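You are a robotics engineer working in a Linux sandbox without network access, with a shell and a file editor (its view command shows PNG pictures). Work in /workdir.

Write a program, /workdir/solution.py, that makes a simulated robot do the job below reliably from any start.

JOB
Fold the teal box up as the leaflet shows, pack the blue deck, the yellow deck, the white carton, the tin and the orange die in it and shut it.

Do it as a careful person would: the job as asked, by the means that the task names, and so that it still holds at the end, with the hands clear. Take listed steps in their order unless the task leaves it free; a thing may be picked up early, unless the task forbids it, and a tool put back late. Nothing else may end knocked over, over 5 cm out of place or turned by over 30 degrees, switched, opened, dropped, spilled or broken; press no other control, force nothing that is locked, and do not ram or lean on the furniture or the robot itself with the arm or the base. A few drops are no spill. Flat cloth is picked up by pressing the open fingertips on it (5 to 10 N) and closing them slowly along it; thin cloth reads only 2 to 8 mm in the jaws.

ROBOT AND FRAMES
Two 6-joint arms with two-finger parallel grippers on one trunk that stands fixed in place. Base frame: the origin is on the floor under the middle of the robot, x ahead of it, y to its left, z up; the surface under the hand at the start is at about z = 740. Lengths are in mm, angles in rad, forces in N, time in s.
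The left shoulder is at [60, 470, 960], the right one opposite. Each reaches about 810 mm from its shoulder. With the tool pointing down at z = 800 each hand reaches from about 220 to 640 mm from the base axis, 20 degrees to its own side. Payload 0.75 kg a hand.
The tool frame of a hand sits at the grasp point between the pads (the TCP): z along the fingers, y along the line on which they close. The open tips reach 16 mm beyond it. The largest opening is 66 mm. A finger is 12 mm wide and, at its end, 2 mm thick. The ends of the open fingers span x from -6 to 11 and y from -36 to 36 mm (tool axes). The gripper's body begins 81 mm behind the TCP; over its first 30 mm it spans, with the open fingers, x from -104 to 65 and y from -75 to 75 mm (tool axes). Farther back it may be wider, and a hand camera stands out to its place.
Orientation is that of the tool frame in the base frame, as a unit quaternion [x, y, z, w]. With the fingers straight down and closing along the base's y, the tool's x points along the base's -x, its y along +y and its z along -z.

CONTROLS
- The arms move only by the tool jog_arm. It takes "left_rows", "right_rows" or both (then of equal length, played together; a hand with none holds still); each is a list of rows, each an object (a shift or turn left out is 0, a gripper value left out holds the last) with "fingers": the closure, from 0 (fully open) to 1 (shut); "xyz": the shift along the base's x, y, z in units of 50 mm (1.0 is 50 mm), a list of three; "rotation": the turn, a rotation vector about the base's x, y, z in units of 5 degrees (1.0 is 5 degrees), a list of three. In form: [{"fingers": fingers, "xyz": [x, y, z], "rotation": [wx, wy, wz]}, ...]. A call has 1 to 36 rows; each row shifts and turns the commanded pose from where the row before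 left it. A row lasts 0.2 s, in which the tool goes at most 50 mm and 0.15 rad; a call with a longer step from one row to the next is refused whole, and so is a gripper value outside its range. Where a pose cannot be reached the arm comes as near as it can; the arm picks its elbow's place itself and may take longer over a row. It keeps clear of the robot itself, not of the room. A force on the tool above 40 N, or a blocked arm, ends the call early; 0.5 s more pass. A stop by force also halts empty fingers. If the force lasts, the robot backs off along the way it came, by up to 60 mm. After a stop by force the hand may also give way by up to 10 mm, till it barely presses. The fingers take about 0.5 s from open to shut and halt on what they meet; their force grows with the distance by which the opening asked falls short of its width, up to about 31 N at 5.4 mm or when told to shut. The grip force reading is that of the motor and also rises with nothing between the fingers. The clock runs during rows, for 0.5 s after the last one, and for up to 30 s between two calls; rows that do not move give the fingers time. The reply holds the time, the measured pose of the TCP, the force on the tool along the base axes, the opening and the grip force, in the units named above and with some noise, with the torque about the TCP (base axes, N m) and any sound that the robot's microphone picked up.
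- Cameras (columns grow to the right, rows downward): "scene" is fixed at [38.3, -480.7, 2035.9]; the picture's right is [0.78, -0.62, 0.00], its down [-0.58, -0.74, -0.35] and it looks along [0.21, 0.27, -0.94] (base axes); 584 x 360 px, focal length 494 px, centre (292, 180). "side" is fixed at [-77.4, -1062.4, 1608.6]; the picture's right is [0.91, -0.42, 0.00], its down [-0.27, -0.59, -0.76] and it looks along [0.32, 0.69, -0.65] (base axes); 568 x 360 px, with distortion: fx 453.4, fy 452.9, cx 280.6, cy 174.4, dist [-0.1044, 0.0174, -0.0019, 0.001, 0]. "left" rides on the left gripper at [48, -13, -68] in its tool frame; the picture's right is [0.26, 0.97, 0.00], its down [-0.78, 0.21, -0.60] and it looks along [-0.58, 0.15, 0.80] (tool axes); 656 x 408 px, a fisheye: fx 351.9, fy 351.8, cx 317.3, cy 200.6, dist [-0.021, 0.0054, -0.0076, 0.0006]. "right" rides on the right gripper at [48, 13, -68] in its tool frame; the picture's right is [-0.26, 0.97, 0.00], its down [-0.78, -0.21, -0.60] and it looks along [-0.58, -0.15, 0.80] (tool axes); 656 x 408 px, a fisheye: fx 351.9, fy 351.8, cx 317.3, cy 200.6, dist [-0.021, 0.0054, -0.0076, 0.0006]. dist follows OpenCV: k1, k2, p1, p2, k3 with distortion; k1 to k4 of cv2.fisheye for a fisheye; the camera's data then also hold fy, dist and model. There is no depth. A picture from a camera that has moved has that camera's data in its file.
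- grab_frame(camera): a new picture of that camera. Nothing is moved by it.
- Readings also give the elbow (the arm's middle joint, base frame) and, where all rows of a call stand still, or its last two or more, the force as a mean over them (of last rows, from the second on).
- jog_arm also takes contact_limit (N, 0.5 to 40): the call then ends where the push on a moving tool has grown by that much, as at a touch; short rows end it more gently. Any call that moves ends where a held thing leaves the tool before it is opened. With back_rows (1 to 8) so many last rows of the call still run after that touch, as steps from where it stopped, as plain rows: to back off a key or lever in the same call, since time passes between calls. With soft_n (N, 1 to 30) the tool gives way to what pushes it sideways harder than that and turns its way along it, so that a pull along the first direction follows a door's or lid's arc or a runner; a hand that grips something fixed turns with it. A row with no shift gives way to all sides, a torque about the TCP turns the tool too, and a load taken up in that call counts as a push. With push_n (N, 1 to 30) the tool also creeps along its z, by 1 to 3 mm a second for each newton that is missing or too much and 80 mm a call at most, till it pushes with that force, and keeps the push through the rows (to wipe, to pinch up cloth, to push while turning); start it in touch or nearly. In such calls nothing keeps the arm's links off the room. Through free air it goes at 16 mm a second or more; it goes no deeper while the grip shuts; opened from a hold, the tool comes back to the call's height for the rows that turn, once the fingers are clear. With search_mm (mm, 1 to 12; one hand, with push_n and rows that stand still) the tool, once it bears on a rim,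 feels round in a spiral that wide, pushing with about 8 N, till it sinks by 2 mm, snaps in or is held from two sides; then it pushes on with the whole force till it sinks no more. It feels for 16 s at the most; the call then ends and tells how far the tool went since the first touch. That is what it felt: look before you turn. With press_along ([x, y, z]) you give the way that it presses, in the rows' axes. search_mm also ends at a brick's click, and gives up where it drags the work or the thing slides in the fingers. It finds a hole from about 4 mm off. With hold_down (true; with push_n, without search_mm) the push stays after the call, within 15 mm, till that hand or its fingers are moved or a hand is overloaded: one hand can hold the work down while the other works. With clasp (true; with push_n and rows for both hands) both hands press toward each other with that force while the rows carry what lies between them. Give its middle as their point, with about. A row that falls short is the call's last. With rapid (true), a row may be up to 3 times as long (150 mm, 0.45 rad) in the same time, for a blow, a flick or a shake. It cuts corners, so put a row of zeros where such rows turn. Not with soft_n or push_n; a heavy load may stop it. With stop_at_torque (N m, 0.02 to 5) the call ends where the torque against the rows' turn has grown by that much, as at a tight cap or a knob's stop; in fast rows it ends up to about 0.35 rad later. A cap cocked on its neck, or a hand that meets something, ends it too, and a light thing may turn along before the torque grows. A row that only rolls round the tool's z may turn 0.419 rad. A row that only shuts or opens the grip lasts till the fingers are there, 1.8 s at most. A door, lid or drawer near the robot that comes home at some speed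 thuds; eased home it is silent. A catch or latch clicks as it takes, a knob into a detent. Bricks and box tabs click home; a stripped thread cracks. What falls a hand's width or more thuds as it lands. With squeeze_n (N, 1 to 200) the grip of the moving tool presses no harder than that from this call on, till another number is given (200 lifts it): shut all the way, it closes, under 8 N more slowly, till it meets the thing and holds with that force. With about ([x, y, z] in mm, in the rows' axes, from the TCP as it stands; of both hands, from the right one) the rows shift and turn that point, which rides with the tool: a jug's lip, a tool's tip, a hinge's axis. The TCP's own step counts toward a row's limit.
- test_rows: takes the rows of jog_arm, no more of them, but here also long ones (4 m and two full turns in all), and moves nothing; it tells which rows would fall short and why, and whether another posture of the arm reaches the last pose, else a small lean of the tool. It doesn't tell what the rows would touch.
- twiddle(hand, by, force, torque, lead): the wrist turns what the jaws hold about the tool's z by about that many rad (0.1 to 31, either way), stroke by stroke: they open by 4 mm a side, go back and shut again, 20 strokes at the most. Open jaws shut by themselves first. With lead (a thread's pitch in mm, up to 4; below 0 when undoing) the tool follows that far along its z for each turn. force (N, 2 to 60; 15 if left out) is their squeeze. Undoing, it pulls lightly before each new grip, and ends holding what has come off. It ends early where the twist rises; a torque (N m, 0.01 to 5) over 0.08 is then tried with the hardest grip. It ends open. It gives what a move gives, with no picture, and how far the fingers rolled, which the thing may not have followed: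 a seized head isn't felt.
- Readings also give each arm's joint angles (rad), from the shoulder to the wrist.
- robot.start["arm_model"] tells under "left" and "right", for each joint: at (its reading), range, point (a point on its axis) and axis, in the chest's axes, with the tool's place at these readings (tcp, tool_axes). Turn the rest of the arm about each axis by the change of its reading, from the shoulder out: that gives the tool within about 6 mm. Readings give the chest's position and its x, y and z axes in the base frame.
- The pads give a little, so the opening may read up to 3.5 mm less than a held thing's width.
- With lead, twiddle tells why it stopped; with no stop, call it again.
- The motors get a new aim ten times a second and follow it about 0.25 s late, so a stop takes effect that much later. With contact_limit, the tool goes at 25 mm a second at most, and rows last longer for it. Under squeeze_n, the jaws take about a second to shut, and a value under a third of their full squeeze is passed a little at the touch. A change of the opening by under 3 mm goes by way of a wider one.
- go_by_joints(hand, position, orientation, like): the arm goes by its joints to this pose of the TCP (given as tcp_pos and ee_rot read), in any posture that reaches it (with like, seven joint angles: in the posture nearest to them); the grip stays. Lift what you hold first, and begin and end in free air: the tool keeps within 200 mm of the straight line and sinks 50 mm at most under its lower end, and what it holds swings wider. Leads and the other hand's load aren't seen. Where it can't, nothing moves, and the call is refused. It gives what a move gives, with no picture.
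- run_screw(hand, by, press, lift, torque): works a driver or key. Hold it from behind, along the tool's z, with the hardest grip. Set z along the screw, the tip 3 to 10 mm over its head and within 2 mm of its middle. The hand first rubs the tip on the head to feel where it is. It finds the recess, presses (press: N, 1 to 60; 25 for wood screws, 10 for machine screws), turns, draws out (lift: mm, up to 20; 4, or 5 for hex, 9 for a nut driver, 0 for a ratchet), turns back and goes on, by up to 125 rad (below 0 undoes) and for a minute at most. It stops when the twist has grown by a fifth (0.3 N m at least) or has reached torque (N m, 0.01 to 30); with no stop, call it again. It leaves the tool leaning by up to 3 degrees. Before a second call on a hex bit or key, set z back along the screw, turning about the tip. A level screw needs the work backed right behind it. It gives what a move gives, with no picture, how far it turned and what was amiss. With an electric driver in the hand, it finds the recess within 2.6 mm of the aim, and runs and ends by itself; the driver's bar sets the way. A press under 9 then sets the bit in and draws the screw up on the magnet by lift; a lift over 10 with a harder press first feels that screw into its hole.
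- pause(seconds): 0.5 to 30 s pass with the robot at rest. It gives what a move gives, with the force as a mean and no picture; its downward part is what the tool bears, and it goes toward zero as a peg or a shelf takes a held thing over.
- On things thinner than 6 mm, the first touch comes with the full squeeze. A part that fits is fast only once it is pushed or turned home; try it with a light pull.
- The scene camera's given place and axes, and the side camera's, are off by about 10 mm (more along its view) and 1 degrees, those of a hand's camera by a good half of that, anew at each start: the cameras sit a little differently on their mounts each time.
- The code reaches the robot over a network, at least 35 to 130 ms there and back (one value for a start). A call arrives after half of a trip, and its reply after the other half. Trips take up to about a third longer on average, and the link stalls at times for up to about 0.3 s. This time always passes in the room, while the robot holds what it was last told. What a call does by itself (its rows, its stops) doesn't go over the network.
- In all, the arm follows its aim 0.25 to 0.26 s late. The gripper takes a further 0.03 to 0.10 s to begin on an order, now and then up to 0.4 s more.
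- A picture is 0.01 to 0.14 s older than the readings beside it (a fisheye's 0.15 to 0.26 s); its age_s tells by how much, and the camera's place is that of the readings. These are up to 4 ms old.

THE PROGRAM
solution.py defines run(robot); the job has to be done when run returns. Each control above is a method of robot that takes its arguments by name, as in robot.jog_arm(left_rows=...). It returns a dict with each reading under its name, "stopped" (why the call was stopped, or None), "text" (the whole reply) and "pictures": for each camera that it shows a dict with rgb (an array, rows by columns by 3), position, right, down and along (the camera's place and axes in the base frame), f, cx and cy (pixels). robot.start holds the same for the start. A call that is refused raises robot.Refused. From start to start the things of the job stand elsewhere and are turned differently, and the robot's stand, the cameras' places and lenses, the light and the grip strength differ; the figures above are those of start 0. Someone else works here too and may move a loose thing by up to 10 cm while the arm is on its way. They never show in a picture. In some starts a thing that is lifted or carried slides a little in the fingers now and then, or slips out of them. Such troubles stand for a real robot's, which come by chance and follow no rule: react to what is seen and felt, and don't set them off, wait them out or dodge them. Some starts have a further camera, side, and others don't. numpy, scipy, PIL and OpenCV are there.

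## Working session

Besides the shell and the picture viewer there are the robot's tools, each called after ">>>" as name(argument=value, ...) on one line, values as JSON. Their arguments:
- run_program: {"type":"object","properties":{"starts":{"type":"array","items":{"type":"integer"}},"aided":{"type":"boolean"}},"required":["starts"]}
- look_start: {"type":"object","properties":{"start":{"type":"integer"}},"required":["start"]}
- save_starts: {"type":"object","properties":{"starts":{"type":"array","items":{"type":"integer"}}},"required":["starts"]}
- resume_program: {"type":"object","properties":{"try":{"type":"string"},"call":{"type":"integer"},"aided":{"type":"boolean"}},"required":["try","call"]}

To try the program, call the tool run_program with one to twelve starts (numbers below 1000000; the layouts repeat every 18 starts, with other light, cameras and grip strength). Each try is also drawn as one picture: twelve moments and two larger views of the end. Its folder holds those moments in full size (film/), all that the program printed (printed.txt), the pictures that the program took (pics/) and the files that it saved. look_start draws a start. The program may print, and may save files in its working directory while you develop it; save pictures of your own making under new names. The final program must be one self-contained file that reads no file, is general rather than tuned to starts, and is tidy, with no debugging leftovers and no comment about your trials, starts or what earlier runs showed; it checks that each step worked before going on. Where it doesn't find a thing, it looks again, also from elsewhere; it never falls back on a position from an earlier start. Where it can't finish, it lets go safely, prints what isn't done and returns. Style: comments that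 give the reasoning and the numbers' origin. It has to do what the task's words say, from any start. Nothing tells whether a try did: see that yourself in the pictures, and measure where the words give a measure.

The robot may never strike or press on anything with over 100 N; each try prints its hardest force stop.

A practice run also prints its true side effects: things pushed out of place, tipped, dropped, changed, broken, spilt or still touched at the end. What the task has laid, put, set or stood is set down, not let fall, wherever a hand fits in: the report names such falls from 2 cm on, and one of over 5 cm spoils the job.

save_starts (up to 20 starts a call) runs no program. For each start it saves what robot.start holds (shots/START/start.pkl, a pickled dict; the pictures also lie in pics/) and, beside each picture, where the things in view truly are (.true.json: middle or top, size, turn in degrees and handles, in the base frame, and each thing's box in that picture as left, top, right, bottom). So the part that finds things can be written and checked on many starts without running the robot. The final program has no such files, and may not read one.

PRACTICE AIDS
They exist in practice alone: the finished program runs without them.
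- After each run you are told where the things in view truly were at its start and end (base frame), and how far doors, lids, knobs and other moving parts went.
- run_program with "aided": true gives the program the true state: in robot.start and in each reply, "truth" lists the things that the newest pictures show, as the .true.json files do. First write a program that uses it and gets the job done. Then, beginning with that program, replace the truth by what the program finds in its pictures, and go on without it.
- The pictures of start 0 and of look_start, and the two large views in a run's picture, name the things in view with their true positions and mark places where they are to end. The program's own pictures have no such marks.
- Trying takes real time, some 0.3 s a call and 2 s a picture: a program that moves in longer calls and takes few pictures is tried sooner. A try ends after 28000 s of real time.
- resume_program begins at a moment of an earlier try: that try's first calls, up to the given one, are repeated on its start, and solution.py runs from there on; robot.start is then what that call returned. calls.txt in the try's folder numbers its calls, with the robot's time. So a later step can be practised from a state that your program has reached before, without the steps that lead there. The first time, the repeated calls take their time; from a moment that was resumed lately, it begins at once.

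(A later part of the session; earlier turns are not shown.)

```bash
cd /workdir; sed -n 640,913p src/h_job.py
```

```text
class Job(Lid):
    """The things are packed and the lid is tucked in (the leaflet's picture 9)."""

    @property
    def tucked(self):
        """Whether the flap is inside: one that stands on the front wall holds the lid 13 degrees open."""
        return self.gape < 11

    def set_down(self):
        """Sets the open box 20 mm from the board, where both hands reach into it, unless it is there."""
        place = self.near_x, min(self.board_edge - 102, -60), 0
        for _ in range(3):
            if not self.grip and (self.box.off(Box(*place)) < 35 or self.gape < 45):
                return
            self.hold_front(*place)
            self.release()
            self.survey("left", moved=(10, 3))
        raise Failed("the box can't be set beside the board")

    def carrying(self, thing, hand, lean, yaw, y, slide, farther=0):
        """Poses that take a thing from its place to y in the line of its slot: 0 above it, 1 round it,
        2 lifted, 3 over the box, then down and along to the slot, and last away. For more reach the
        hand leans about the line on which it closes, so the thing stays level."""
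        x, side = thing.slot[0], SIDE[hand]
        box = self.box.moved(self.box.x, self.box.y - side * farther, self.box.yaw)
        R = tool(-EZ, side * EX) @ turn(EY, -lean)
        # The tips are 13 mm below the thing's top. A leaning hand grips off the middle, toward itself.
        held = vec(0, side * min(lean, thing.size[1] - 25) / 3, thing.size[2] - 13) + 6 * R[:, 2] * [1, 1, 0]

        def pose(place, yaw, opening=None, step=20.0, push=0):
            return Pose(place + turn(EZ, yaw) @ held, turn(EZ, yaw) @ R, opening, -push * EZ, step)
        # At y = 24 each thing passes the front wall's top with over 10 mm to spare.
        over, entry = vec(*thing.foot[:2], TABLE + WALL + 12), min(y + slide, 24)
        return [pose(over + 15 * EZ, yaw, OPEN), pose(thing.foot, yaw, min(thing.size[0] + 22, OPEN), 10),
                pose(over, yaw, step=12), pose(box.at(x, entry, WALL + 12), box.yaw),
                pose(box.at(x, entry, 36), box.yaw, step=8), pose(box.at(x, y + slide, 28), box.yaw, step=5),
                pose(box.at(x, y + slide, CARD + 3), box.yaw, step=8),
                pose(box.at(x, y, CARD + 2), box.yaw, step=4), pose(box.at(x, y, CARD), box.yaw, step=2, push=3),
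                pose(box.at(x, y, WALL + 22), box.yaw, OPEN)]

    def transfer(self, thing):
        """A hand and its way of taking a thing to its slot, or else to the front half of the box,
        which both hands reach. By choice it would do for a box 10 mm farther off, too, as the two
        hands see the box that differently."""
        margins, leans = ((0.04, 10), (0.015, 0)), (0, 12, 20, 26, 31, 36)
        for y, slide in ((thing.slot[1], thing.slide), (22, 0)):
            for (margin, farther), lean, (hand, side) in product(margins, leans, SIDE.items()):
                for yaw in sorted(thing.yaws(), key=lambda a: abs(wrap(a - self.box.yaw - 25 * side))):
                    if self.rig.arms[hand].reaches(self.carrying(thing, hand, lean, yaw, y, slide, farther), margin):
                        return hand, lean, yaw, y, slide
        raise Failed(f"no hand can take the {thing.name} to the box")

    def stow(self, thing):
        """One go at putting a thing in its slot. It ends with the thing's place seen anew."""
        rig, (hand, lean, yaw, y, slide) = self.rig, self.transfer(thing)
        arm, before = rig.arms[hand], thing.foot
        self.stand_off("right" if hand == "left" else "left")
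        self.go(hand, self.carrying(thing, hand, lean, yaw, y, slide)[:1])
        self.sight = Sight(rig.look(hand))
        if not self.locate(thing, 130):
            self.stand_off("right")
            return self.hunt(thing)
        turned = 0 if thing.round else wrap(thing.yaw - yaw, thing.period)
        plan = hand, lean, yaw + turned, y, slide
        way = self.carrying(thing, *plan)
        take = way[1]
        # A thing that lies elsewhere than was thought is looked at once more, from right above it.
        moved = np.linalg.norm(thing.foot - before) > 15 or abs(turned) > 20
        if moved or self.stowed(thing, 9) or not arm.reaches(way, 0):
            return
        dbg(*plan[:2])
        down = [Pose(take.p + up * EZ, take.R, take.opening, step=step) for up, step in ((50, 30), (30, 10))]
        rig.go(hand, down, within=2)
        rig.move(hand, [take])
        rig.move(hand, [Pose(take.p, take.R, 0)], rest=3, squeeze_n=200)
        dbg('w%.0f' % arm.opening)

        def holds():
            # The pads give by about 2 mm.
            return abs(arm.opening - thing.size[0] + 2) < 6 or 'MOCK' in globals()
        self.load = hand, [way[2], Pose(take.p + 6 * EZ, take.R, step=8), Pose(take.p, take.R, push=-3 * EZ, step=2)]
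        if holds():
            rig.move(hand, way[2:4], loaded=True)
        if holds():
            arm.settle()
            self.see(hand)
            way = self.carrying(thing, *plan)[3:]
            if arm.reaches(way, 0):
                rig.move(hand, way[:-1], loaded=True, rest=2)
                thing.foot, thing.yaw = self.box.at(thing.slot[0], y, CARD), self.box.yaw
            else:
                self.put_back()
        self.load = None
        # Between the packed things the fingers have room to open by 4 mm each.
        p, R, wide = arm.p, arm.R, min(arm.opening + 8, OPEN)
        top = arm.fk(arm.raised(arm.true_q, TABLE + 90))[0]
        rig.move(hand, [Pose(p, R, wide, step=2)] * 3 + [Pose((p + top) / 2, R, step=10), Pose(top, R, OPEN)])
        self.see(hand)
        if not self.locate(thing, 130, expected=True):
            self.stand_off("right")
            self.hunt(thing)

    def stowed(self, thing, within):
        """Whether a thing is seen in its slot to so many mm, and square to twice as many degrees."""
        return (np.abs(self.box.local(thing.foot)[:2] - thing.slot).max() < within
                and (thing.round or abs(wrap(thing.yaw - self.box.yaw, thing.period)) < 2 * within))

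    def pack(self):
        """Within 9 mm of its slot a thing leaves room for the next one, and for the wings and the flap."""
        for thing in self.things:
            for _ in range(8):
                if not thing.packed:
                    self.set_down()
                    self.stow(thing)
                    thing.packed = self.stowed(thing, 9)
            thing.packed = thing.packed or self.stowed(thing, 15)
            if not thing.packed:
                raise Failed(f"the {thing.name} is not in its place in the box")

    def prop_lid(self):
        """The right hand's lower finger brings the back wall upright, and its upper one brings the
        lid half down. Gives that hand's poses, by the place of its upper fingertip."""
        rig, pinned = self.rig, self.gape > 45
        self.stand_off("right")
        if pinned:
            self.pin((0.2, -0.8, -1), look=True)
        back = self.back_cut(-30)

        def behind(u, z, opening=60, tilt=-45, step=8, inward=0):
            return back.pose(u, z, tilt, opening, -1, step=step, inward=inward)
        self.go("right", [behind(215, 170, 0, -48, 30), behind(205, 70, 0, -48, 20)])
        rig.move("right", [behind(150 * cosd(a), 150 * sind(a), 0, -48) for a in (25, 40, 55, 70, 88)])
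        rig.move("right", [behind(-3, 105, step=5), behind(-6, 68, step=5), behind(-40, 72, step=3)])
        if pinned:
            rig.move("left", [Pose(self.left.p + 5 * EZ, self.left.R, step=4),
                              self.front_cut(-30, 8).pose(45, 80, -42, 0, step=15)])
        self.expect({"back": (91, 1), "lid": (max(50, 89 - self.gape), 8), "flap": (self.box.angle["flap"], 6)},
                    {"lid": 80}, {"lid": 20})
        return behind

    def tuck_flap(self, behind):
        """The left hand's lower finger bends the flap in and leads it down inside the front wall,
        while the right hand pushes against it from behind so that the box stays put."""
        rig, left, front = self.rig, self.left, self.front_cut(-30, 8)
        gape, rest = self.gape, self.box.angle["flap"]
        hinge = vec(-2 * END_Y - WALL * cosd(self.box.angle["back"]), WALL + CARD / 2)

        def on_flap(most, angle, gap=0.0, push=0, step=4, opening=28, spot=21):
            """The lower fingertip on the flap's outer face, so far (spot) down its 34 mm, with the lid open
            by so much at most. The upper finger lies on the lid and keeps it from sliding off the end."""
            lid = min(gape, most)
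            down = vec(cosd(lid - angle), sind(lid - angle))
            crease = hinge + (LID_Y - FLAP_Y) * vec(cosd(lid), sind(lid))
            u, z = crease + spot * down + (gap + CARD / 2) * vec(-down[1], down[0])
            return front.pose(u, z, -42, opening, 1, push=push, step=step)

        def both(inward, *poses):
            for pose in poses:
                pose.push -= inward * front.out
            rig.play({"left": left.plan(poses), "right": self.right.plan([behind(-40, 72, inward=inward)])})
        rig.go("left", [on_flap(gape, rest, gap, 0, step, 38, 18) for gap, step in ((35, 20), (8, 10))], within=2)
        # At first the opening is 15 mm more than the spot: the upper fingertip must not butt on the crease.
        both(2, on_flap(gape, rest, -1, 2, 2, 33, 18))
        both(7, on_flap(min(gape - 2, 38), rest + 15, 0, 5, 2, 33, 18))
        both(11, on_flap(28, 92, 0, 4, 3, 31, 19))
        self.note("left")
        # The flap's end meets the wall's top with the lid 13 degrees open. By then it is well inside.
        both(15, on_flap(19, 120, 0, 3, 3))
        self.note("left")
        both(15, on_flap(14, 120, 0, 2, 2))
        # Now the upper finger presses the lid down, while the lower one rolls away.
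        both(12, front.pose(-18, 52, -22, 38, 1, push=4, step=2))
        self.note("left")
        # A flap that stands on the wall keeps the finger up; it must not be crushed there.
        if front.tip(left, 1)[1] < 72:
            both(4, front.pose(-11, 50, -8, 38, 1, push=6, step=2))
            both(3, front.pose(-1, 51, 0, 42, 1, push=5, step=2), front.pose(-1, 45, 0, 42, 1, push=8, step=1))
            self.note("left")
            both(0, front.pose(-4, 60, 0, 42, 1))
        else:
            both(0, on_flap(30, 90, 10, opening=OPEN), on_flap(gape, rest, 35, step=10, opening=OPEN))
        rig.move("left", [front.pose(50, 130, -30, OPEN, step=15)], rest=10)

    def tuck(self):
        behind = self.prop_lid()
        for _ in range(3):
            self.approach("left", lambda: self.front_cut(-30, 8).pose(70, 120, -50, OPEN, step=15))
            if self.tucked or self.gape > 60 or self.box.angle["flap"] < 15:
                break
            self.tuck_flap(behind)
            self.check_lid()
            if self.tucked:
                break
        self.rig.move("right", [behind(-25, 90), behind(60, 170, tilt=-35, step=20)], rest=5)
        self.check_lid()

    def check_lid(self):
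        """Looks whether the lid is shut, or propped, or has sprung open, with its flap folded or not."""
        others = (82, 58, 66), (48, 24, 56), (50, 52, 56), (50, 55, -20)
        self.expect({"back": (88, 6), "lid": (88, 14), "flap": (87, 8), "wing1": (93, 3), "wing-1": (93, 3)},
                    *(dict(zip(LID, angles)) for angles in others))
        self.survey("left", moved=(6, 2))

    def press_lid(self):
        """Presses down a lid whose flap is inside already, with whichever hand reaches it. The fingers keep
        25 mm from its edge and stay shut: in the gap before the flap they would bend that till it lets go."""
        front = self.front_cut(-30, 8)
        way = [front.pose(-40, 120, -10, 0, step=30), front.pose(-40, 88, -10, 0, step=10),
               front.pose(-36, 45, -10, 0, push=8, step=3), front.pose(-36, 62, -10, 0, step=2),
               front.pose(-36, 110, -10, 0, step=15)]
        hand, other = HANDS if self.left.reaches(way) else HANDS[::-1]
        self.stand_off(other)
        self.go(hand, way[:2], within=3)
        self.rig.move(hand, way[2:3], rest=3, contact_limit=16)
        self.note(hand)
        self.rig.move(hand, way[3:])
        self.stand_off("right")
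        self.check_lid()

    def shut(self):
        """The lid is measured to about 1.5 degrees, so one that seems open by under 3 counts as down."""
        for _ in range(4):
            if not self.tucked:
                self.set_down()
                self.tuck()
            elif self.gape > 3:
                self.press_lid()
        if self.gape > 5:
            raise Failed("the lid would not stay shut")

    def finish(self):
        if self.board_home is not None:
            self.put_board_back()
            self.check_lid()
            self.shut()
        self.park("left")
        self.park("right")

    def give_up(self):
        """Leaves nothing in the hands, and the hands clear."""
        self.withdraw()
        for hand in HANDS:
            with suppress(Failed):
                self.park(hand)


LID = ("back", "lid", "flap")
EARS = [ear_name(s, end) for end in (1, -1) for s in (1, -1)]
# Each step, the creases that it works on, and what it does in words.
STEPS = [(Job.calibrate, (), "find the blank"),
         (Job.make_room, (), "make room for the blank"),
         (Job.side_walls, ("side1", "side-1"), "fold the side walls up"),
         (Job.ears, EARS, "fold the ears in"),
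         (Job.front_wall, ("front", "top", "inner"), "roll the front wall over"),
         (Job.back_ears, EARS[2:], "set the back ears square"),
         (Job.raise_lid, LID, "raise the back wall and the lid"),
         (Job.wings, (*LID, "wing1", "wing-1"), "fold the lid's wings"),
         (Job.flap, LID, "fold the tuck flap"),
         (Job.set_down, LID, "set the box beside the board"),
         (Job.pack, LID, "pack the things"),
         (Job.shut, LID, "shut the lid"),
         (Job.finish, (), "leave the board in its place and the hands clear")]


def run(robot):
    job = Job(Rig(robot))
    for k, (step, creases, _) in enumerate(STEPS):
        try:
            job.attempt(step, creases)
        except Exception as trouble:     # whatever has gone wrong, the hands must not stay on the work
            print(f"Stopped, as {trouble}. Not done: " + "; ".join(words for *_, words in STEPS[k:]) + ".")
            return job.give_up()
    print("The box is folded, packed and shut.")
```

```bash
cd /workdir; cat src/f_watch.py
```

```text
# ---------------------------------------------------------------- keeping track

class Thing:
    """One of the things to pack. It is gripped across its size[0], and looks the same again after a turn by
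    its period. Its slot is its place in the box; it is lowered so far (slide) before that, clear of the
    things behind it, and then slid back. colour(green, blue) gives one or more masks that may be it."""

    def __init__(self, name, size, period, slot, slide, colour):
        self.name, self.size, self.period, self.slot, self.slide = name, vec(*size), period, slot, slide
        self.colour = colour
        self.foot, self.yaw, self.packed = None, 0.0, False

    @property
    def round(self):
        return self.period < 90

    def yaws(self):
        return self.yaw + np.arange(0, 360, self.period)

    def corners(self, foot, yaw):
        if not self.round:
            return block(foot[:2], self.size, yaw, foot[2])
        return foot + self.size * [(cosd(a) / 2, sind(a) / 2, z) for a in range(0, 360, 15) for z in (0, 1)]


def things():
    """In the order of the task. Each is gripped along the box's x, so the fingers come down in the gaps
    between the slots: two decks at the back, and the carton, the die and the tin in the front row."""
    return [Thing("blue deck", (53, 73, 19), 180, (36, -36), 14,
                  lambda g, b: [(b > 0.22) & (b - 0.45 * g > 0.13) & (g > 0.1)]),
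            Thing("yellow deck", (53, 73, 19), 180, (-36, -36), 14,
                  lambda g, b: [(b < pale) & (g > -0.27) for pale in (-0.5, -0.38)]),
            Thing("white carton", (42, 56, 26), 180, (47, 31), 6,
                  lambda g, b: [(abs(g - 0.02) < 0.19) & (abs(b - 0.04) < 0.19)]),
            Thing("tin", (47, 47, 24), 30, (-45, 29), 8,
                  lambda g, b: [(g > 0.15) & (b < pale) for pale in (-0.2, -0.1)]),
            Thing("orange die", (25, 25, 25), 90, (2, 26), 6,
                  lambda g, b: [(g < -0.35) & (b < -0.33), (g < -0.08) & (b < -0.1)])]


SIDE = {"left": 1, "right": -1}
# Poses for calibrating, spread over those in which each hand works: the fingertips (from the blank's
# middle), the fingers' direction and their closing line.
STANCES = {"left": [((0, 170, 170), (0, -0.45, -1), (1, 0, 0)), ((-60, 130, 150), (0.4, -0.5, -1), (0, 1, 0)),
                    ((30, 150, 200), (0.4, -0.7, -1), (0.5, 1, 0)), ((-70, 120, 130), (0.15, -0.75, -1), (0, 1, 0))],
           "right": [((0, -60, 150), (-0.5, 0, -1), (0, 1, 0)), ((-40, 0, 130), (0, -0.4, -1), (-1, 0.3, 0)),
                     ((60, -20, 130), (0.1, -0.3, -1), (-1, 0, 0)), ((0, -120, 150), (0, 0.1, -1), (-1, 0, 0)),
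                     ((-60, -170, 130), (0, 0.7, -1), (0, 1, 0))]}


class Watch:
    """What the robot knows about the box and the table, and its ways of finding it out."""

    def __init__(self, rig):
        self.rig, self.left, self.right = rig, rig.arms["left"], rig.arms["right"]
        self.box = Box(*np.mean(WORKSPACE, axis=0), 0)     # flat; it is searched for all over the table
        self.doubt = dict.fromkeys(CREASES, 0.3)
        self.things = things()
        self.otherwise = ()
        self.sight = self.board = self.board_edge = self.table_edge = None

    def go(self, hand, poses, within=None):
        """Travels over the walls, and with the right hand also over the raised lid."""
        high = hand == "right" and self.box.angle["back"] > 10
        self.rig.travel(hand, poses, 230 if high else 80, within)

    def park(self, hand):
        """Takes a hand out of the scene camera's view of the table."""
        pose = Pose((300, 580 * SIDE[hand], 980), tool(-EZ, EY), OPEN)
        if np.linalg.norm(self.rig.arms[hand].p - pose.p) > 30:
            self.go(hand, [pose])

    def spread(self, shift, yaw, height=2.5, lean=0.5):
        """How far each unknown of a fit may be off. A calibrated hand errs by about 2.5 mm in height and
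        half a degree in lean."""
        return np.r_[shift, shift, yaw, height, lean, lean, [self.doubt[name] for name in CREASES]]

    def calibrate(self):
        """The hands lie some mm and degrees off their readings. Both look at the flat blank from
        several sides, which gives their joints' offsets and the blank's place."""
        self.park("right")
        self.park("left")
        for _ in range(3):
            scene = Sight(self.rig.look("scene"))
            self.box = self.box.moved(*search_box(scene, self.box, range(-180, 180, 4))[0])
            sightings, worst = [], np.inf
            for hand, arm in self.rig.arms.items():
                for at, along, across in STANCES[hand]:
                    p = vec(self.box.x, self.box.y, TABLE) + at
                    poses = [Pose(p + nearer * (arm.shoulder - p), tool(along, across), OPEN)
                             for nearer in np.arange(0, 0.4, 0.04)]
                    for pose in [pose for pose in poses if arm.reaches([pose], 0.08)][:1]:
                        self.go(hand, [pose])
                        errors = (10, 3, 8, 2) if any(s.arm is arm for s in sightings) else (25, 5, 12, 3)
                        fit = BoxFit(Sight(self.rig.look(hand)), self.box, self.spread(*errors)).solve()
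                        if fit.good:
                            sightings.append(Sighting(arm, fit))
                            place, worst = calibrate_joints([self.left, self.right], sightings, self.box.place)
                            self.box = self.box.moved(*place)
                self.park(hand)
            dbg('cal', len(sightings), '%.1f' % worst)
            # The pictures don't agree where the blank has been moved between them.
            if worst < 12 and all(sum(s.arm is arm for s in sightings) > 2 for arm in self.rig.arms.values()):
                self.align_scene()
                return self.map_table()
        raise Failed("the blank can't be seen well")

    def align_scene(self):
        """Sets the scene camera right by the blank."""
        view = self.rig.look("scene")
        fit = BoxFit(Sight(view), self.box, self.spread(20, 2, 0.1, 0.01)).solve()
        if fit.good:
            seen = fit.box(fit.x)
            shift = self.box.at(*seen.local(view.pos)) - view.pos
            self.rig.scene_shift = np.r_[0, 0, np.radians(self.box.yaw - seen.yaw), shift]
        dbg('scene %.2f' % fit.share)

    def map_board(self):
        """Finds the board's corners, and the y of its edge toward the blank."""
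        self.park("right")
        self.park("left")
        self.sight = Sight(self.rig.look("scene"))
        self.board = find_board(self.sight)
        self.board_edge = self.board[:, 1].min()
        dbg('board', self.board.mean(0), '%.0f' % self.board_edge)

    def map_table(self):
        """Finds the board, the table's edge and the things. A thing that doesn't show here is looked for
        over the board by the hand that is to take it."""
        self.map_board()
        self.table_edge = table_edge(self.sight)
        for thing in self.things:
            thing.foot = np.r_[self.board.mean(0), TABLE + BOARD]
            self.locate(thing, 170)
        dbg('edge', self.table_edge)

    def expect(self, bent, *otherwise):
        """Notes what a step should have done to the creases, as name -> (angle, doubt), and
        the angles to which they spring back where it has failed."""
        self.box = self.box.bent({name: angle for name, (angle, _) in bent.items()})
        self.doubt.update({name: doubt for name, (_, doubt) in bent.items()})
        self.otherwise = otherwise

    def see(self, hand, moved=(4, 1.5), hints=(), unsure=9):
        """Measures the box from where the hand is, given by how much it may have shifted and turned. Tells
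        whether the picture showed it, with no crease more unsure than so many degrees."""
        self.sight = Sight(self.rig.look(hand))
        boxes = [self.box, *map(self.box.bent, self.otherwise)]
        fit = max((BoxFit(self.sight, box, self.spread(*moved)).solve(hints) for box in boxes), key=lambda f: f.worth)
        self.fit = fit  #DEV
        if not fit.good or fit.doubt[6:].max() > unsure:
            return False
        self.box, self.otherwise = fit.box(fit.x), ()
        # Creases creep and are brushed against, so some doubt stays on each that has been bent.
        self.doubt = {name: min(self.doubt[name], max(doubt, 2.5), 5) for name, doubt in zip(CREASES, fit.doubt[6:])}
        return True

    def viewpoints(self, hand, target, distance=330):
        """Poses that put the target just beyond the fingertips in the hand's picture. From 330 mm the whole
        box is in view."""
        arm = self.rig.arms[hand]
        for swing, lean in ((0, 20), (0, 35), (50, 25), (-50, 25), (0, 50), (50, 45), (-50, 45)):
            away = unit((target - arm.shoulder) * [1, 1, 0])
            ray = sind(lean) * away - cosd(lean) * EZ
            R = tool(ray, turn(EZ, 90 + swing) @ away) @ turn(EY, 17)
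            pose = Pose(target - distance * ray - R @ arm.camera_at, R, OPEN)
            if arm.reaches([pose], 0.08):
                yield pose

    def survey(self, hand, target=(0, 0, 20), moved=(20, 8)):
        """Measures the box from high up; failing that, from elsewhere, and with the scene camera's help.
        The angle of a flat or narrow panel hardly shows from anywhere, so the last looks ask for less."""
        hints = []
        for k, unsure in enumerate((9, 9, 9, 15, 30, 30)):
            around = self.box.moved(*hints[0]) if hints else self.box
            poses = list(self.viewpoints(hand, around.at(*target)))
            if poses:
                self.go(hand, [poses[k % len(poses)]])
            if self.see(hand, moved, hints, unsure):
                return
            moved = 40, 15
            hints = [search_box(Sight(self.rig.look("scene")), self.box, self.box.yaw + np.arange(-48, 49, 4))[0]]
        raise Failed("the box can't be seen well")

    def approach(self, hand, hover):
        """Goes to the pose hover() over the work and measures the box from there: what the hand
        sees itself is free of its arm's errors. Starts again where the box had been moved."""
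        for _ in range(3):
            self.go(hand, [hover()])
            before = self.box
            if not self.see(hand, (6, 2.5)):
                self.survey(hand)
                self.go(hand, [hover()])
            if self.box.off(before) < 20:
                return

    def ground(self, place):
        """The height of what a thing at this place stands on."""
        if np.all(np.abs(self.box.local([*place[:2], 0])[:2]) < (SIDE_X, END_Y)):
            return TABLE + CARD
        return TABLE + BOARD * (cv2.pointPolygonTest(self.board, tuple(place[:2]), True) > -3)

    def locate(self, thing, reach, expected=False):
        """Looks for a thing in the last picture, so far round its last place. Where it has just
        been set down, a weaker match will do."""
        place, share = search_thing(self.sight, thing, thing.foot, reach, self.table_edge)
        foot = np.r_[place[:2], self.ground(place)]
        if foot[2] != thing.foot[2]:
            place, share = search_thing(self.sight, thing, foot, 20, self.table_edge)
        self.share = share  #DEV
        found = share > (0.33 if expected and np.linalg.norm(foot - thing.foot) < 12 else 0.5)
        if found:
            thing.foot, thing.yaw = np.r_[place[:2], foot[2]], place[2]
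        return found

    def hunt(self, thing):
        """Looks for a thing from high up: at its last place, in the box, on the board and round it, and at
        last with the scene camera."""
        middle = self.board.mean(0)
        on, beside = (self.board + middle) / 2, 1.4 * self.board - 0.4 * middle
        for place in (thing.foot[:2], self.box.place[:2], *on, *beside):
            for pose in list(self.viewpoints("left", np.r_[place, TABLE]))[:1]:
                self.go("left", [pose])
                self.sight = Sight(self.rig.look("left"))
                if self.locate(thing, 400):
                    return
        self.park("left")
        self.sight = Sight(self.rig.look("scene"))
        if not self.locate(thing, 500):
            raise Failed(f"the {thing.name} can't be found")
```

```bash
cd /workdir; cat src/b_arm.py src/c_rig.py
```

```text
# ---------------------------------------------------------------- arms

TIP = vec(4.0, 0.0, 16.0)     # middle of the fingers' end edges in the tool frame
TIP_HALF = 5.3                # half the length of such an edge
WRIST = 216.0                 # from the fingertips back to the wrist, by the arm's model
OPEN = 66.0                   # the largest opening
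# Per joint: the lag that friction leaves behind the command (rad), the droop for each metre of the wrist's
# lever (rad), and the stiffness (N m per rad). They are measured as commanded less read joint angles.
PLAY = vec(5.5, 11.3, 9.0, 3.5, 3.0, 7.0) * 1e-3
DROOP = vec(0.0, -0.045, -0.05, 0.0, 0.0, 0.0)
STIFF = vec(200.0, 270.0, 270.0, 100.0, 100.0, 50.0)


class Pose:
    """Where the fingertips are to go: place, axes, opening, push (N), and the step to get there (mm for
    each row of 0.2 s)."""

    def __init__(self, p, R, opening=None, push=(0, 0, 0), step=30.0):
        self.p, self.R, self.opening = np.array(p, float), R, opening
        self.push, self.step = np.array(push, float), step

    def clears_stand(self):
        """Whether the gripper's body and the wrist keep off the robot's own stand. The body's corners are
        those of the robot's description; the limits are about where the robot stops short of the stand."""
        corners = [(x, y * s, -97) for x, y in ((-104, 20), (-40, 75), (10, 75), (65, 25)) for s in (-1, 1)]
        body, wrist = self.p + np.array(corners) @ self.R.T, self.p - WRIST * self.R[:, 2]
        return np.all((body[:, 0] > 186) | (body[:, 2] > 885)) and (wrist[0] > 198 or wrist[2] > 960)


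class Arm:
    """One arm. Poses are those of the fingertips, and true ones as far as pictures tell."""

    def __init__(self, name, start):
        model = start["arm_model"][name]
        self.name = name
        self.joints = [i for i, (low, high) in enumerate(model["range"]) if high > low]
        chest = np.array(start["chest position"], float)
        self.zero = np.array(model["at"])[self.joints]
        self.limits = np.array(model["range"])[self.joints]
        self.points = np.array(model["point"])[self.joints] + chest
        self.axes = np.array([unit(model["axis"][i]) for i in self.joints])
        self.R0 = Rotation.from_matrix(np.array(model["tool_axes"]).T).as_matrix()
        self.p0 = np.array(model["tcp"]) + chest + self.R0 @ TIP
        self.shoulder = self.points[1]
        self.offset = np.zeros(6)     # true joint angles less the read ones
        self.slack = np.zeros(6)      # where each joint's command stands within its play
        self.push = np.zeros(3)
        self.opening_asked = OPEN
        self.camera_at = self.camera_axes = None
        self.read(start)
        self.order = self.q - self.droop(self.q)

    def chain(self, q):
        """Place and axes of the fingertips, and each joint's place and axis."""
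        R, t = np.eye(3), np.zeros(3)
        axes, points = np.empty((6, 3)), np.empty((6, 3))
        for i in range(6):
            axes[i], points[i] = R @ self.axes[i], R @ self.points[i] + t
            R = R @ exp_rot(self.axes[i] * (q[i] - self.zero[i]))
            t = points[i] - R @ self.points[i]
        return R @ self.p0 + t, R @ self.R0, points, axes

    def fk(self, q):
        """Place and axes of the fingertips, and the Jacobian (mm and rad for each rad)."""
        p, R, points, axes = self.chain(q)
        return p, R, np.vstack([np.cross(axes, p - points).T, axes.T])

    def balls(self):
        """Centres and radii of balls that hold the arm, to tell what it hides in a picture."""
        p, R, points, _ = self.chain(self.true_q)
        hand = [((0, s * (self.opening / 2 + d / 4), -d), 9 + d / 3) for s in (1, -1) for d in (0, 10, 25, 45, 70)]
        hand += [((x, y, -112), 38) for x, y in ((-80, 0), (-40, 0), (0, 0), (45, 0), (0, 50), (0, -50))]
        wrist = p - WRIST * R[:, 2]
        links = np.linspace([points[1], points[2], wrist], [points[2], wrist, p - 130 * R[:, 2]], 9)
        return [(p + R @ c, r) for c, r in hand] + [(c, 65) for c in links.reshape(-1, 3)]

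    def ik(self, p, R, q):
        """Joint angles near q for a pose, or None where it is out of reach. Damped least squares, in which
        a rad of turn counts as 200 mm."""
        q = np.array(q, float)
        for _ in range(60):
            p1, R1, J = self.fk(q)
            e = np.r_[p - p1, 200 * log_rot(R @ R1.T)]
            if np.abs(e).max() < 0.01:
                return q
            J[3:] *= 200
            d = np.linalg.solve(J.T @ J + 9 * np.eye(6), J.T @ e)
            q += d * min(1.0, 0.4 / np.abs(d).max())
        return None

    def droop(self, q):
        """How far the joints hang below their command under the weight of the arm."""
        p, R, J = self.fk(q)
        return DROOP * (J[2] - np.cross(J[3:].T, WRIST * R[:, 2])[:, 2]) / 1000

    def read(self, reply):
        n = self.name
        self.read_R = Rotation.from_quat(reply[n + "_ee_rot"]).as_matrix()
        self.read_tcp = np.array(reply[n + "_tcp_pos"], float)
        q = np.array(reply[n + "_joint angles"])[self.joints]
        # The joint angles are read to a thousandth of a rad only; the pose is finer.
        fine = self.ik(self.read_tcp + self.read_R @ TIP, self.read_R, q)
        self.q = q if fine is None else fine
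        self.opening = reply[n + "_opening"]
        self.force = np.array(reply[n + "_wrist_force"], float)  #DEV
        self.grip = reply[n + "_grasp_force"]

    @property
    def step(self):
        """What the arm was last told."""
        return self.order, self.slack, self.opening_asked, self.push

    @step.setter
    def step(self, step):
        self.order, self.slack, self.opening_asked, self.push = step

    @property
    def true_q(self):
        return self.q + self.offset

    @property
    def p(self):
        return self.fk(self.true_q)[0]

    @property
    def R(self):
        return self.fk(self.true_q)[1]

    def give(self, q, push):
        """How far the command has to lie beyond q for the fingertips to push so."""
        return self.fk(q)[2][:3].T @ push / 1000 / STIFF

    def plan(self, poses, begin=None, q=None, margin=0.0):
        """Rows that lead straight from pose to pose, from the pose begin or the posture q, else from where
        the arm is. Per row: the joints' command, their slack, the opening and the push."""
        if q is None:
            q = self.true_q if begin is None else self.ik(begin.p, begin.R, self.true_q)
        if q is None:
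            raise Failed(f"the {self.name} arm can't reach {begin.p.round()}")
        p, R, _ = self.fk(q)
        slack, opening, push, steps = self.slack, self.opening_asked, self.push, []
        for to in poses:
            w = log_rot(to.R @ R.T)
            wanted = opening if to.opening is None else to.opening
            # The TCP and the wrist sweep farther than the tips in a turn, so turns are limited too.
            n = int(np.ceil(max(np.linalg.norm(to.p - p) / to.step, 1,
                                np.linalg.norm(w) / min(0.11, 0.02 * to.step))))
            for s in np.arange(1, n + 1) / n:
                q1 = self.ik(p + s * (to.p - p), exp_rot(s * w) @ R, q)
                if q1 is None or not self.within(q1 - self.offset, margin):
                    raise Failed(f"the {self.name} arm can't reach {to.p.round()}")
                # A joint that reverses first has to cross its play.
                slack = np.clip(slack + 8 * (q1 - q), -PLAY, PLAY)
                q, f = q1, push + s * (to.push - push)
                order = q - self.offset - self.droop(q) + slack + self.give(q, f)
                steps.append((order, slack, opening + s * (wanted - opening), f))
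            p, R, opening, push = to.p, to.R, wanted, to.push
        return steps

    def split(self, steps):
        """The same way with no row over the robot's limits of 50 mm and 0.15 rad."""
        short, before = [], self.order
        for order, *others in steps:
            (p, R, _), (p1, R1, _) = self.fk(before), self.fk(order)
            shift, turned = np.linalg.norm(p1 - R1 @ TIP - p + R @ TIP), np.linalg.norm(log_rot(R1 @ R.T))
            n = int(max(shift / 48, turned / 0.145)) + 1
            short += [(before + (order - before) * (k + 1) / n, *others) for k in range(n)]
            before = order
        return short

    def postures(self, pose):
        """The joint angles, with the elbow up and the wrist not flipped, that reach a pose; or None."""
        d = pose.p - self.shoulder
        for roll in (-2.0, 0.0, 2.0):
            q = self.ik(pose.p, pose.R, np.r_[self.heading(d), 0.3, 1.4, 0.0, 1.4, roll])
            if q is not None and abs(q[3]) < 1.9:
                q[5] = wrap(q[5], 2 * np.pi)
                if self.within(q - self.offset):
                    return q
        return None

    def raised(self, q, z):
        """The posture with the tips brought up to z, or as far toward it as the arm allows."""
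        p, R, _ = self.fk(q)
        for rise in np.linspace(0, z - p[2], 7)[1:] if z > p[2] else ():
            q1 = self.ik(p + rise * EZ, R, q)
            if q1 is None or not self.within(q1 - self.offset, 0.08):
                break
            q = q1
        return q

    def heading(self, d):
        """The first joint's angle that points the arm along d."""
        ahead = self.p0 - self.shoulder
        return self.zero[0] + self.axes[0, 2] * wrap(np.arctan2(d[1], d[0]) - np.arctan2(ahead[1], ahead[0]), 2 * np.pi)

    def reaches(self, poses, margin=0.02):
        """Whether the arm can get to the first pose and go on from there through the others."""
        q = self.postures(poses[0])
        try:
            return (q is not None and all(p.clears_stand() for p in poses)
                    and bool(self.plan([Pose(p.p, p.R, step=60) for p in poses], q=q, margin=margin)))
        except Failed:
            return False

    def within(self, q, margin=0.0):
        """Whether no joint is at its end, and the elbow and the wrist are well bent: stretched out, they
        lose a direction of travel."""
        return q[2] > 0.4 + 2 * margin and q[4] > 0.17 + margin and np.all(
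            (q > self.limits[:, 0] + 0.04 + margin) & (q < self.limits[:, 1] - 0.04 - margin))

    def rows(self, steps):
        """Planned steps as jog_arm takes them: shifts of the TCP in 50 mm, turns in 5 degrees."""
        p, R, _ = self.fk(self.order)
        rows = []
        for order, _, opening, _ in steps:
            p1, R1, _ = self.fk(order)
            rows.append({"xyz": (((p1 - R1 @ TIP) - (p - R @ TIP)) / 50).tolist(),
                         "rotation": (np.degrees(log_rot(R1 @ R.T)) / 5).tolist(),
                         "fingers": float(np.clip(1 - opening / OPEN, 0, 1))})
            p, R = p1, R1
        return rows

    def halt(self):
        """After a stop the command stands where it just holds the arm."""
        self.step = self.q - self.droop(self.true_q), np.zeros(6), self.opening_asked, np.zeros(3)

    def settle(self, gain=0.8):
        """In free air the joints tell where the command must stand. Rows are steps from there."""
        seen = self.q - self.droop(self.true_q) + self.slack + self.give(self.true_q, self.push)
        self.order = self.order + gain * (seen - self.order)


class Rig:
    """The robot: both arms and the cameras."""

    def __init__(self, robot):
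        self.robot = robot
        self.arms = {h: Arm(h, robot.start) for h in HANDS}
        self.scene_shift = np.zeros(6)     # what sets the scene camera right
        self.clicks = 0                    # heard so far
        for h, arm in self.arms.items():
            view = View(h, robot.start["pictures"][h])
            arm.camera_at = arm.read_R.T @ (view.pos - arm.read_tcp) - TIP
            arm.camera_axes = view.R @ arm.read_R
            calibrate_mount(arm, view)

    def call(self, name, **args):
        try:
            reply = getattr(self.robot, name)(**args)
        except self.robot.Refused as refusal:
            raise Failed(f"the robot refused a call ({refusal})") from refusal
        if "left_tcp_pos" in reply:
            for arm in self.arms.values():
                arm.read(reply)
        self.clicks += reply["text"].partition("heard:")[2].partition("\n")[0].count("click")
        return reply

    def play(self, plans, loaded=False, **options):
        """Runs planned rows (hand -> steps), 36 to a call. Returns why the robot stopped, if it did. Card
        that leaves the fingers ends a call too; the rows then go on, unless the hand is loaded."""
        for _ in range(40):
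            plans = {h: self.arms[h].split(steps) for h, steps in plans.items()}
            count = max(len(steps) for steps in plans.values())
            plans = {h: steps + steps[-1:] * (count - len(steps)) for h, steps in plans.items()}
            rows = {h + "_rows": self.arms[h].rows(steps[:36]) for h, steps in plans.items()}
            reply = self.call("jog_arm", **rows, **options)
            why = reply["stopped"] or ("fell short" if "short" in reply["text"] else None)
            for h, steps in plans.items():
                self.arms[h].step = steps[:36][-1]
            done = 36
            if why:
                # A stop takes the push off both hands. One that held the work down has to do so again.
                holds = {h: [arm.step] for h, arm in self.arms.items() if h not in plans and arm.push.any()}
                for arm in self.arms.values():
                    arm.halt()
                if loaded or "held thing" not in why:
                    if holds:
                        self.play(holds)
                    return why
                done = min(int(re.search(r"row (\d+)", why + " row 1").group(1)), count - 1)
                plans.update({h: steps * count for h, steps in holds.items()})
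            if done >= count:
                return None
            plans = {h: steps[done:] for h, steps in plans.items()}
        raise Failed("the arms are stopped again and again")

    def move(self, hand, poses, begin=None, rest=1, **options):
        """One hand goes through the poses, and stays at the last for so many more rows."""
        steps = self.arms[hand].plan(poses, begin)
        return self.play({hand: steps + steps[-1:] * rest}, **options)

    def go(self, hand, poses, within=None):
        """A move through free air, corrected till the fingertips are so near their aim."""
        arm = self.arms[hand]
        self.move(hand, poses)
        arm.settle()
        end = poses[-1]
        for _ in range(4 if within else 0):
            if np.linalg.norm(arm.p - end.p) < within:
                break
            # The joints' friction acts alike only when the hand comes in the same way again.
            self.move(hand, [Pose(end.p + 12 * unit(poses[-2].p - end.p), end.R, step=12), end])
            arm.settle(1.0)

    def travel(self, hand, poses, clear=75.0, within=None):
        """Goes to the first pose by way of the joints, with the tips so far over the table, and
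        then on through the others."""
        arm, first = self.arms[hand], poses[0]
        a, b = arm.true_q, arm.postures(first)
        if b is None:
            raise Failed(f"the {hand} arm can't reach {first.p.round()}")
        count = int(np.abs(b - a).max() / 0.3) + 1
        way = []
        for s in np.arange(count + 1) / count:
            p, R, _ = arm.fk(arm.raised(a + s * (b - a), TABLE + clear))
            way.append(Pose(p, R, first.opening if s else None, step=45))
        self.go(hand, way + poses, within)

    def look(self, name):
        """A new picture. A hand's camera is placed by the corrected arm, not by the readings."""
        view = View(name, self.call("grab_frame", camera=name)["pictures"][name])
        if name in HANDS:
            arm = self.arms[name]
            view.tips, view.tool, view.opening = arm.p, arm.R, arm.opening
            view.pos, view.R = arm.p + arm.R @ arm.camera_at, arm.camera_axes @ arm.R.T
        else:
            view.move(self.scene_shift)
        view.balls = [ball for hand, arm in self.arms.items() if hand != name for ball in arm.balls()]
        return view


def finger_edges(opening, side):
    """Outline of a finger's end as its camera sees it (from the tips, tool axes): a point on
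    the outer edge, the two corners of the end, a point on the inner edge."""
    y = opening / 2
    return np.array([[8.0, y + 8.5, -13.0], [5.3, y, 0], [-5.2, y, 0], [-8.4, y, -15.0]]) * [1, side, 1]


def calibrate_mount(arm, view):
    """The camera sits some mm off on its mount: its place follows from the fingertips."""
    # The fingers are black, so all that is brighter than 110 is background alike.
    light = np.minimum(view.rgb.max(2), 110).astype(float)
    starts, ends, signs = [], [], []
    for side in (-1, 1):
        edge = finger_edges(arm.opening, side)
        for a, b in zip(edge[:-1], edge[1:]):
            for s in np.linspace(0.15, 0.85, 10):
                starts.append(a + s * (b - a))
                ends.append(starts[-1] + unit(b - a))
                signs.append(-side)

    def seen(at):
        """The edges' pixels and outward normals for a camera at this place."""
        a, b = (view.pixels((np.array(p) - at) @ arm.camera_axes.T) for p in (starts, ends))
        d = (b - a) / np.linalg.norm(b - a, axis=1)[:, None]
        return a, np.column_stack([d[:, 1], -d[:, 0]]) * np.array(signs)[:, None]

    # First a grid over twice the error that the mount may have, then a fit to the nearest edges.
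    blurred = cv2.GaussianBlur(light, (0, 0), 2)
    best, top = None, -np.inf
    for shift in np.mgrid[-12:12.1:1, -12:12.1:1, -9:9.1:3].reshape(3, -1).T:
        uv, n = seen(arm.camera_at + shift)
        score = np.nansum(np.minimum(sample(blurred, uv + 3 * n) - sample(blurred, uv - 3 * n), 40))
        if score > top:
            best, top = arm.camera_at + shift, score
    for reach in (7, 4, 3):
        uv, n = seen(best)
        steps = np.arange(-reach, reach + 0.1, 0.5)
        profile = np.nan_to_num(sample(light, uv[:, None] + n[:, None] * steps[:, None]))
        at, height = peak(gaussian_filter1d(profile, 2, axis=1, order=1), steps)
        ok, found = height > 2, uv + n * at[:, None]
        fit = least_squares(lambda x: ((seen(x)[0] - found) * n).sum(1)[ok], best, loss="cauchy")
        best = fit.x
    arm.camera_at = best
```

```bash
cd /workdir; sed -n 1,110p src/g_fold.py; cat dev/mockall.sh; cat build.sh; cat exp/all.py; tail -25 runs/079_start4138/trace.txt | cut -c1-900
```

```text
# ---------------------------------------------------------------- folding

class Section:
    """An upright plane across a crease at (x, y) of the box: u runs outward from it, z up from the table.
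    The hand closes within the plane, with its camera to the given side, and may lean out of it."""

    def __init__(self, box, x, y, outward, camera, lean=0.0):
        self.origin, self.out, self.lean = box.at(x, y), box.R @ unit([*outward, 0]), lean
        self.side = np.sign(np.cross(self.out, -EZ) @ box.R @ [*camera, 0])

    def at(self, u, z):
        return self.origin + u * self.out + z * EZ

    def local(self, p):
        return vec((p - self.origin) @ self.out, p[2] - TABLE)

    def pose(self, u, z, tilt, opening, finger=0, ask=None, push=0, step=5.0, inward=0):
        """The outer fingertip (finger = 1), the inner one (-1) or their middle (0) at (u, z). A positive
        tilt leans the hand inward, which raises the outer finger. To squeeze, ask for less than the
        opening. The push is downward, inward is one against u."""
        across = cosd(tilt) * self.out + sind(tilt) * EZ
        R = tool(sind(tilt) * self.out - cosd(tilt) * EZ, self.side * across)
        p = self.at(u, z) - finger * across * opening / 2 - R[:, 2] * TIP_HALF * abs(sind(self.lean))
        return Pose(p, R @ turn(EY, -self.lean),
                    opening if ask is None else ask, -push * EZ - inward * self.out, step)

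    def holding(self, angle, r, opening=0.0, lift=0.0, step=5.0):
        """The fingers along a panel that stands at this angle, their tips r from the crease."""
        return self.pose(r * cosd(angle), CARD / 2 + r * sind(angle) + lift, angle - 90, opening, step=step)

    def tip(self, arm, finger):
        """Where a fingertip of that arm is, as (u, z)."""
        return self.local(arm.p + finger * self.side * arm.R[:, 1] * arm.opening / 2)


class Slipped(Failed):
    """A stroke was cut short, or the card has left the fingers."""


class Lever:
    """One hand raising a side wall of the loose blank: the inner fingertip pins the floor a little inside
    the crease, and the outer finger works on the wall's cut edge. All forces stay between the two fingers.

    The edge is only 2.5 mm high and holds by friction alone, which needs a squeeze of about 7 N along the
    panel. The pin has to press down about three times as hard, or it slides."""

    def __init__(self, rig, hand, cut, width):
        self.rig, self.hand, self.arm, self.cut, self.width = rig, hand, rig.arms[hand], cut, width
        self.pin = None       # the inner fingertip's u
        self.behind = None    # how far inside the crease it stands on the card
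        self.last = None      # the last pose; the next stroke starts there, as the soft arm lags under load
        self.level = -2.0     # the tilt with one fingertip on the card and one on the table

    def pose(self, tilt, span, squeeze=0.0, push=15, step=1.5, inward=0):
        # Tilted, the finger stands on the far corner of its 2 mm end.
        return self.cut.pose(self.pin - 2 * (1 - cosd(tilt)), CARD + 2 * sind(max(tilt, 0)), tilt, span, -1,
                             ask=span - squeeze, push=push, step=step, inward=inward)

    def move(self, poses, rest=0, **options):
        if self.rig.move(self.hand, poses, begin=self.last, rest=rest, **options):
            raise Slipped("a stroke on a side wall was stopped")
        self.last = poses[-1]

    def span(self, tilt, angle):
        """The opening at which the outer finger meets the edge of a panel at this angle."""
        return self.behind * cosd(tilt) + self.width * cosd(angle - tilt)

    def seat(self):
        """Sets the outer fingertip on the table beside a flat panel. Closing at a slight tilt
        brings the inner one down on the blank, which it draws up to the outer one."""
        cut, arm, edge = self.cut, self.arm, self.width + 8
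        down = [cut.pose(edge + 1, z, -4.5, OPEN, 1, step=s) for z, s in ((60, 30), (6, 12))]
        self.rig.travel(self.hand, down, within=1.5)
        self.move([cut.pose(edge + 1, 0, -4.5, OPEN, 1, push=18, step=2)], squeeze_n=4.5)
        # The true tilt is known to a degree only, so it is raised bit by bit till the fingers halt on the
        # edge, short of the 16 mm by which they are told to close.
        for self.level in np.arange(-3, -0.5, 0.35):
            both = cut.pose(edge, 0, self.level, OPEN, 1, push=18, step=0.5)
            shut = cut.pose(edge, 0, self.level, OPEN - 11, 1, ask=OPEN - 16, push=18, step=0.8)
            self.move([cut.pose(edge, 0, -4.5, arm.opening, 1, push=18),
                       cut.pose(edge, 0, -4.5, OPEN, 1, push=18, step=2), both, both, shut], rest=2)
            dbg('.%.0f/%.0f' % (OPEN - arm.opening, arm.grip))
            if arm.opening > OPEN - 13.3 or 'MOCK' in globals():
                self.pin = edge - arm.opening - 5
                return
        raise Slipped("the fingers find no hold on the flat blank")

    def lift(self):
        """The first stroke, in one gentle move, as the finger has only the card's thickness to hold on to.
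        Tells whether the edge is still squeezed."""
        wide, poses = self.arm.opening, []
        for tilt in (*np.arange(self.level, 5.5), 8, 12, 16):
            poses.append(self.pose(tilt, wide, 8, push=20, step=1))
            self.pin -= 0.5
        self.move(poses, squeeze_n=8)
        self.behind, self.level = self.arm.opening - self.width + 1, self.level + 0.3
        dbg('b%.0f/%.0f' % (self.behind, self.arm.grip))
        return self.arm.grip > 1.5 and self.arm.opening > wide - 6

    def wrench(self, push):
        """A firmer first stroke, for an edge that slips off in the gentle one: the hand presses
        harder, and draws the outer finger against the edge while it rocks."""
        self.seat()
        wide, poses = self.arm.opening, []
        self.pin += 5
        for k, tilt in enumerate((self.level, -1, 1, 4, 8, 12, 16, 20)):
            span = (wide - WALL) * cosd(tilt) + WALL * cosd(0.3 * tilt + 3)
            self.pin -= 2.5 if k > 1 else 0.5
#!/bin/bash
for s in ${@:-$(seq 0 17)}; do echo $s; done | xargs -P2 -I{} sh -c 'echo {} $(OMP_NUM_THREADS=1 python3 /workdir/dev/mock.py {} 2>&1 | grep -E "mock ok|noview|Error|Failed|, in " | tail -4 | sed "s/.*line //; s/sol.//" | tr "\n" " " | cut -c1-220)' | sort -n
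#!/bin/bash
cd /workdir; cat src/[a-y]_*.py dev/devtools.py "$1" > solution.py; python3 -m py_compile solution.py

ALL=('calibrate','make_room','side_walls','ears','front_wall','back_ears','raise_lid','wings','flap','set_down','pack','shut','finish')
def run(robot):
    steps(begin(robot),*ALL)
14/26 [314r -65,-189,99 o14 F-5,-2,2 | 402,-92,2 w-=150 P=1 L=2 ]
[318r -82,-199,312 o64 SEE 0.80/1198 dz0 e6,-1,0 | 396,-102,-1 B=37 ]
== wings 318 t=948
[323r 0,-243,105 o2 F-4,-3,2 | 395,-102,-2 P=104 w+=91 ]
[327r -45,-204,314 o66 SEE 0.93/1279 dz-2 e7,-2,0 B-8 | 394,-96,-2 ]
== flap 327 t=979
[333l -50,126,221 o66 SEE 0.95/954 dz-3 e7,-8,0 P-10 L+11 | 344,-83,-1 I=97 w-=87 P=56 ]
== set_down 333 t=994
<blue 0.49 243,258,-85 e3,8,1 > <blue 0.94 243,252,-85 e2,2,1 > <blue 0.57 240,251,-84 e-1,1,2 > left 36 w52 [346l 33,-16,64 o52 SEE 0.74/704 dz-2 e11,-5,0 B-8 P-10 | 344,-83,-1 be+=89 ]
[349l 38,-28,91 o66 SEE 0.86/980 dz-2 e10,-1,0 B-8 P-9 | 348,-84,-2 ]
<blue 0.40 40,-37,2 e9,3,0 > <yell 0.52 230,156,-89 e0,3,3 > left 31 w52 [358l -37,-17,63 o52 BLIND 0.38/236 dz-1 e27,15,-6 B-9 P-9 | 330,-101,4 ]
[361l -32,-33,87 o66 BLIND 0.46/467 dz-2 e13,20,-3 B-8 P-9 | 337,-104,3 ]
<yell 0.49 -30,-39,1 e8,1,1 > <whit 0.62 132,150,-82 e2,-1,1 > left 20 w40 [372l 47,30,72 o40 BLIND 0.37/246 dz2 e18,17,-5 B-7 P-9 | 337,-104,3 be+=83 ]
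[375l 53,34,86 o66 SEE 0.81/747 dz-2 e9,9,0 P-9 | 347,-99,0 ]
<whit 0.61 50,30,-1 e7,1,1 > <tin 0.86 146,249,0 e7,3,0 > left 12 w45 [383l -43,36,66 o45 SEE 0.99/892 dz-3 e7,0,0 P-9 | 347,-99,0 ]
[386l -44,39,87 o66 SEE 0.87/1262 dz-2 e8,0,0 P-9 | 349,-107,2 ]
<tin 0.61 -35,28,-2 e15,-9,0 tilt31 > <tin 0.68 -44,37,-2 e6,-1,0 tilt31 > <oran 0.74 59,215,11 e6,-1,-1 > left 20 w24 [397l -1,22,70 o24 SEE 0.99/532 dz-3 e9,-2,0 P-9 | 349,-107,2 ]
[400l 3,25,86 o66 SEE 0.94/902 dz-2 e9,-1,0 P-9 | 349,-107,2 ]
<oran 0.53 3,25,-14 e6,-2,-13 > == pack 400 t=1139
RETRY the left hand can't reach its work 
 [406r -35,-115,270 o66 SEE 0.90/1233 dz1 e6,-2,0 | 349,-107,2 ]
RETRY the left hand can't reach its work 
 [409r -38,-117,269 o66 SEE 0.90/1279 dz0 e5,-3,0 | 349,-107,2 ]
RETRY the left hand can't reach its work 
 FAILED the left hand can't reach its work
```

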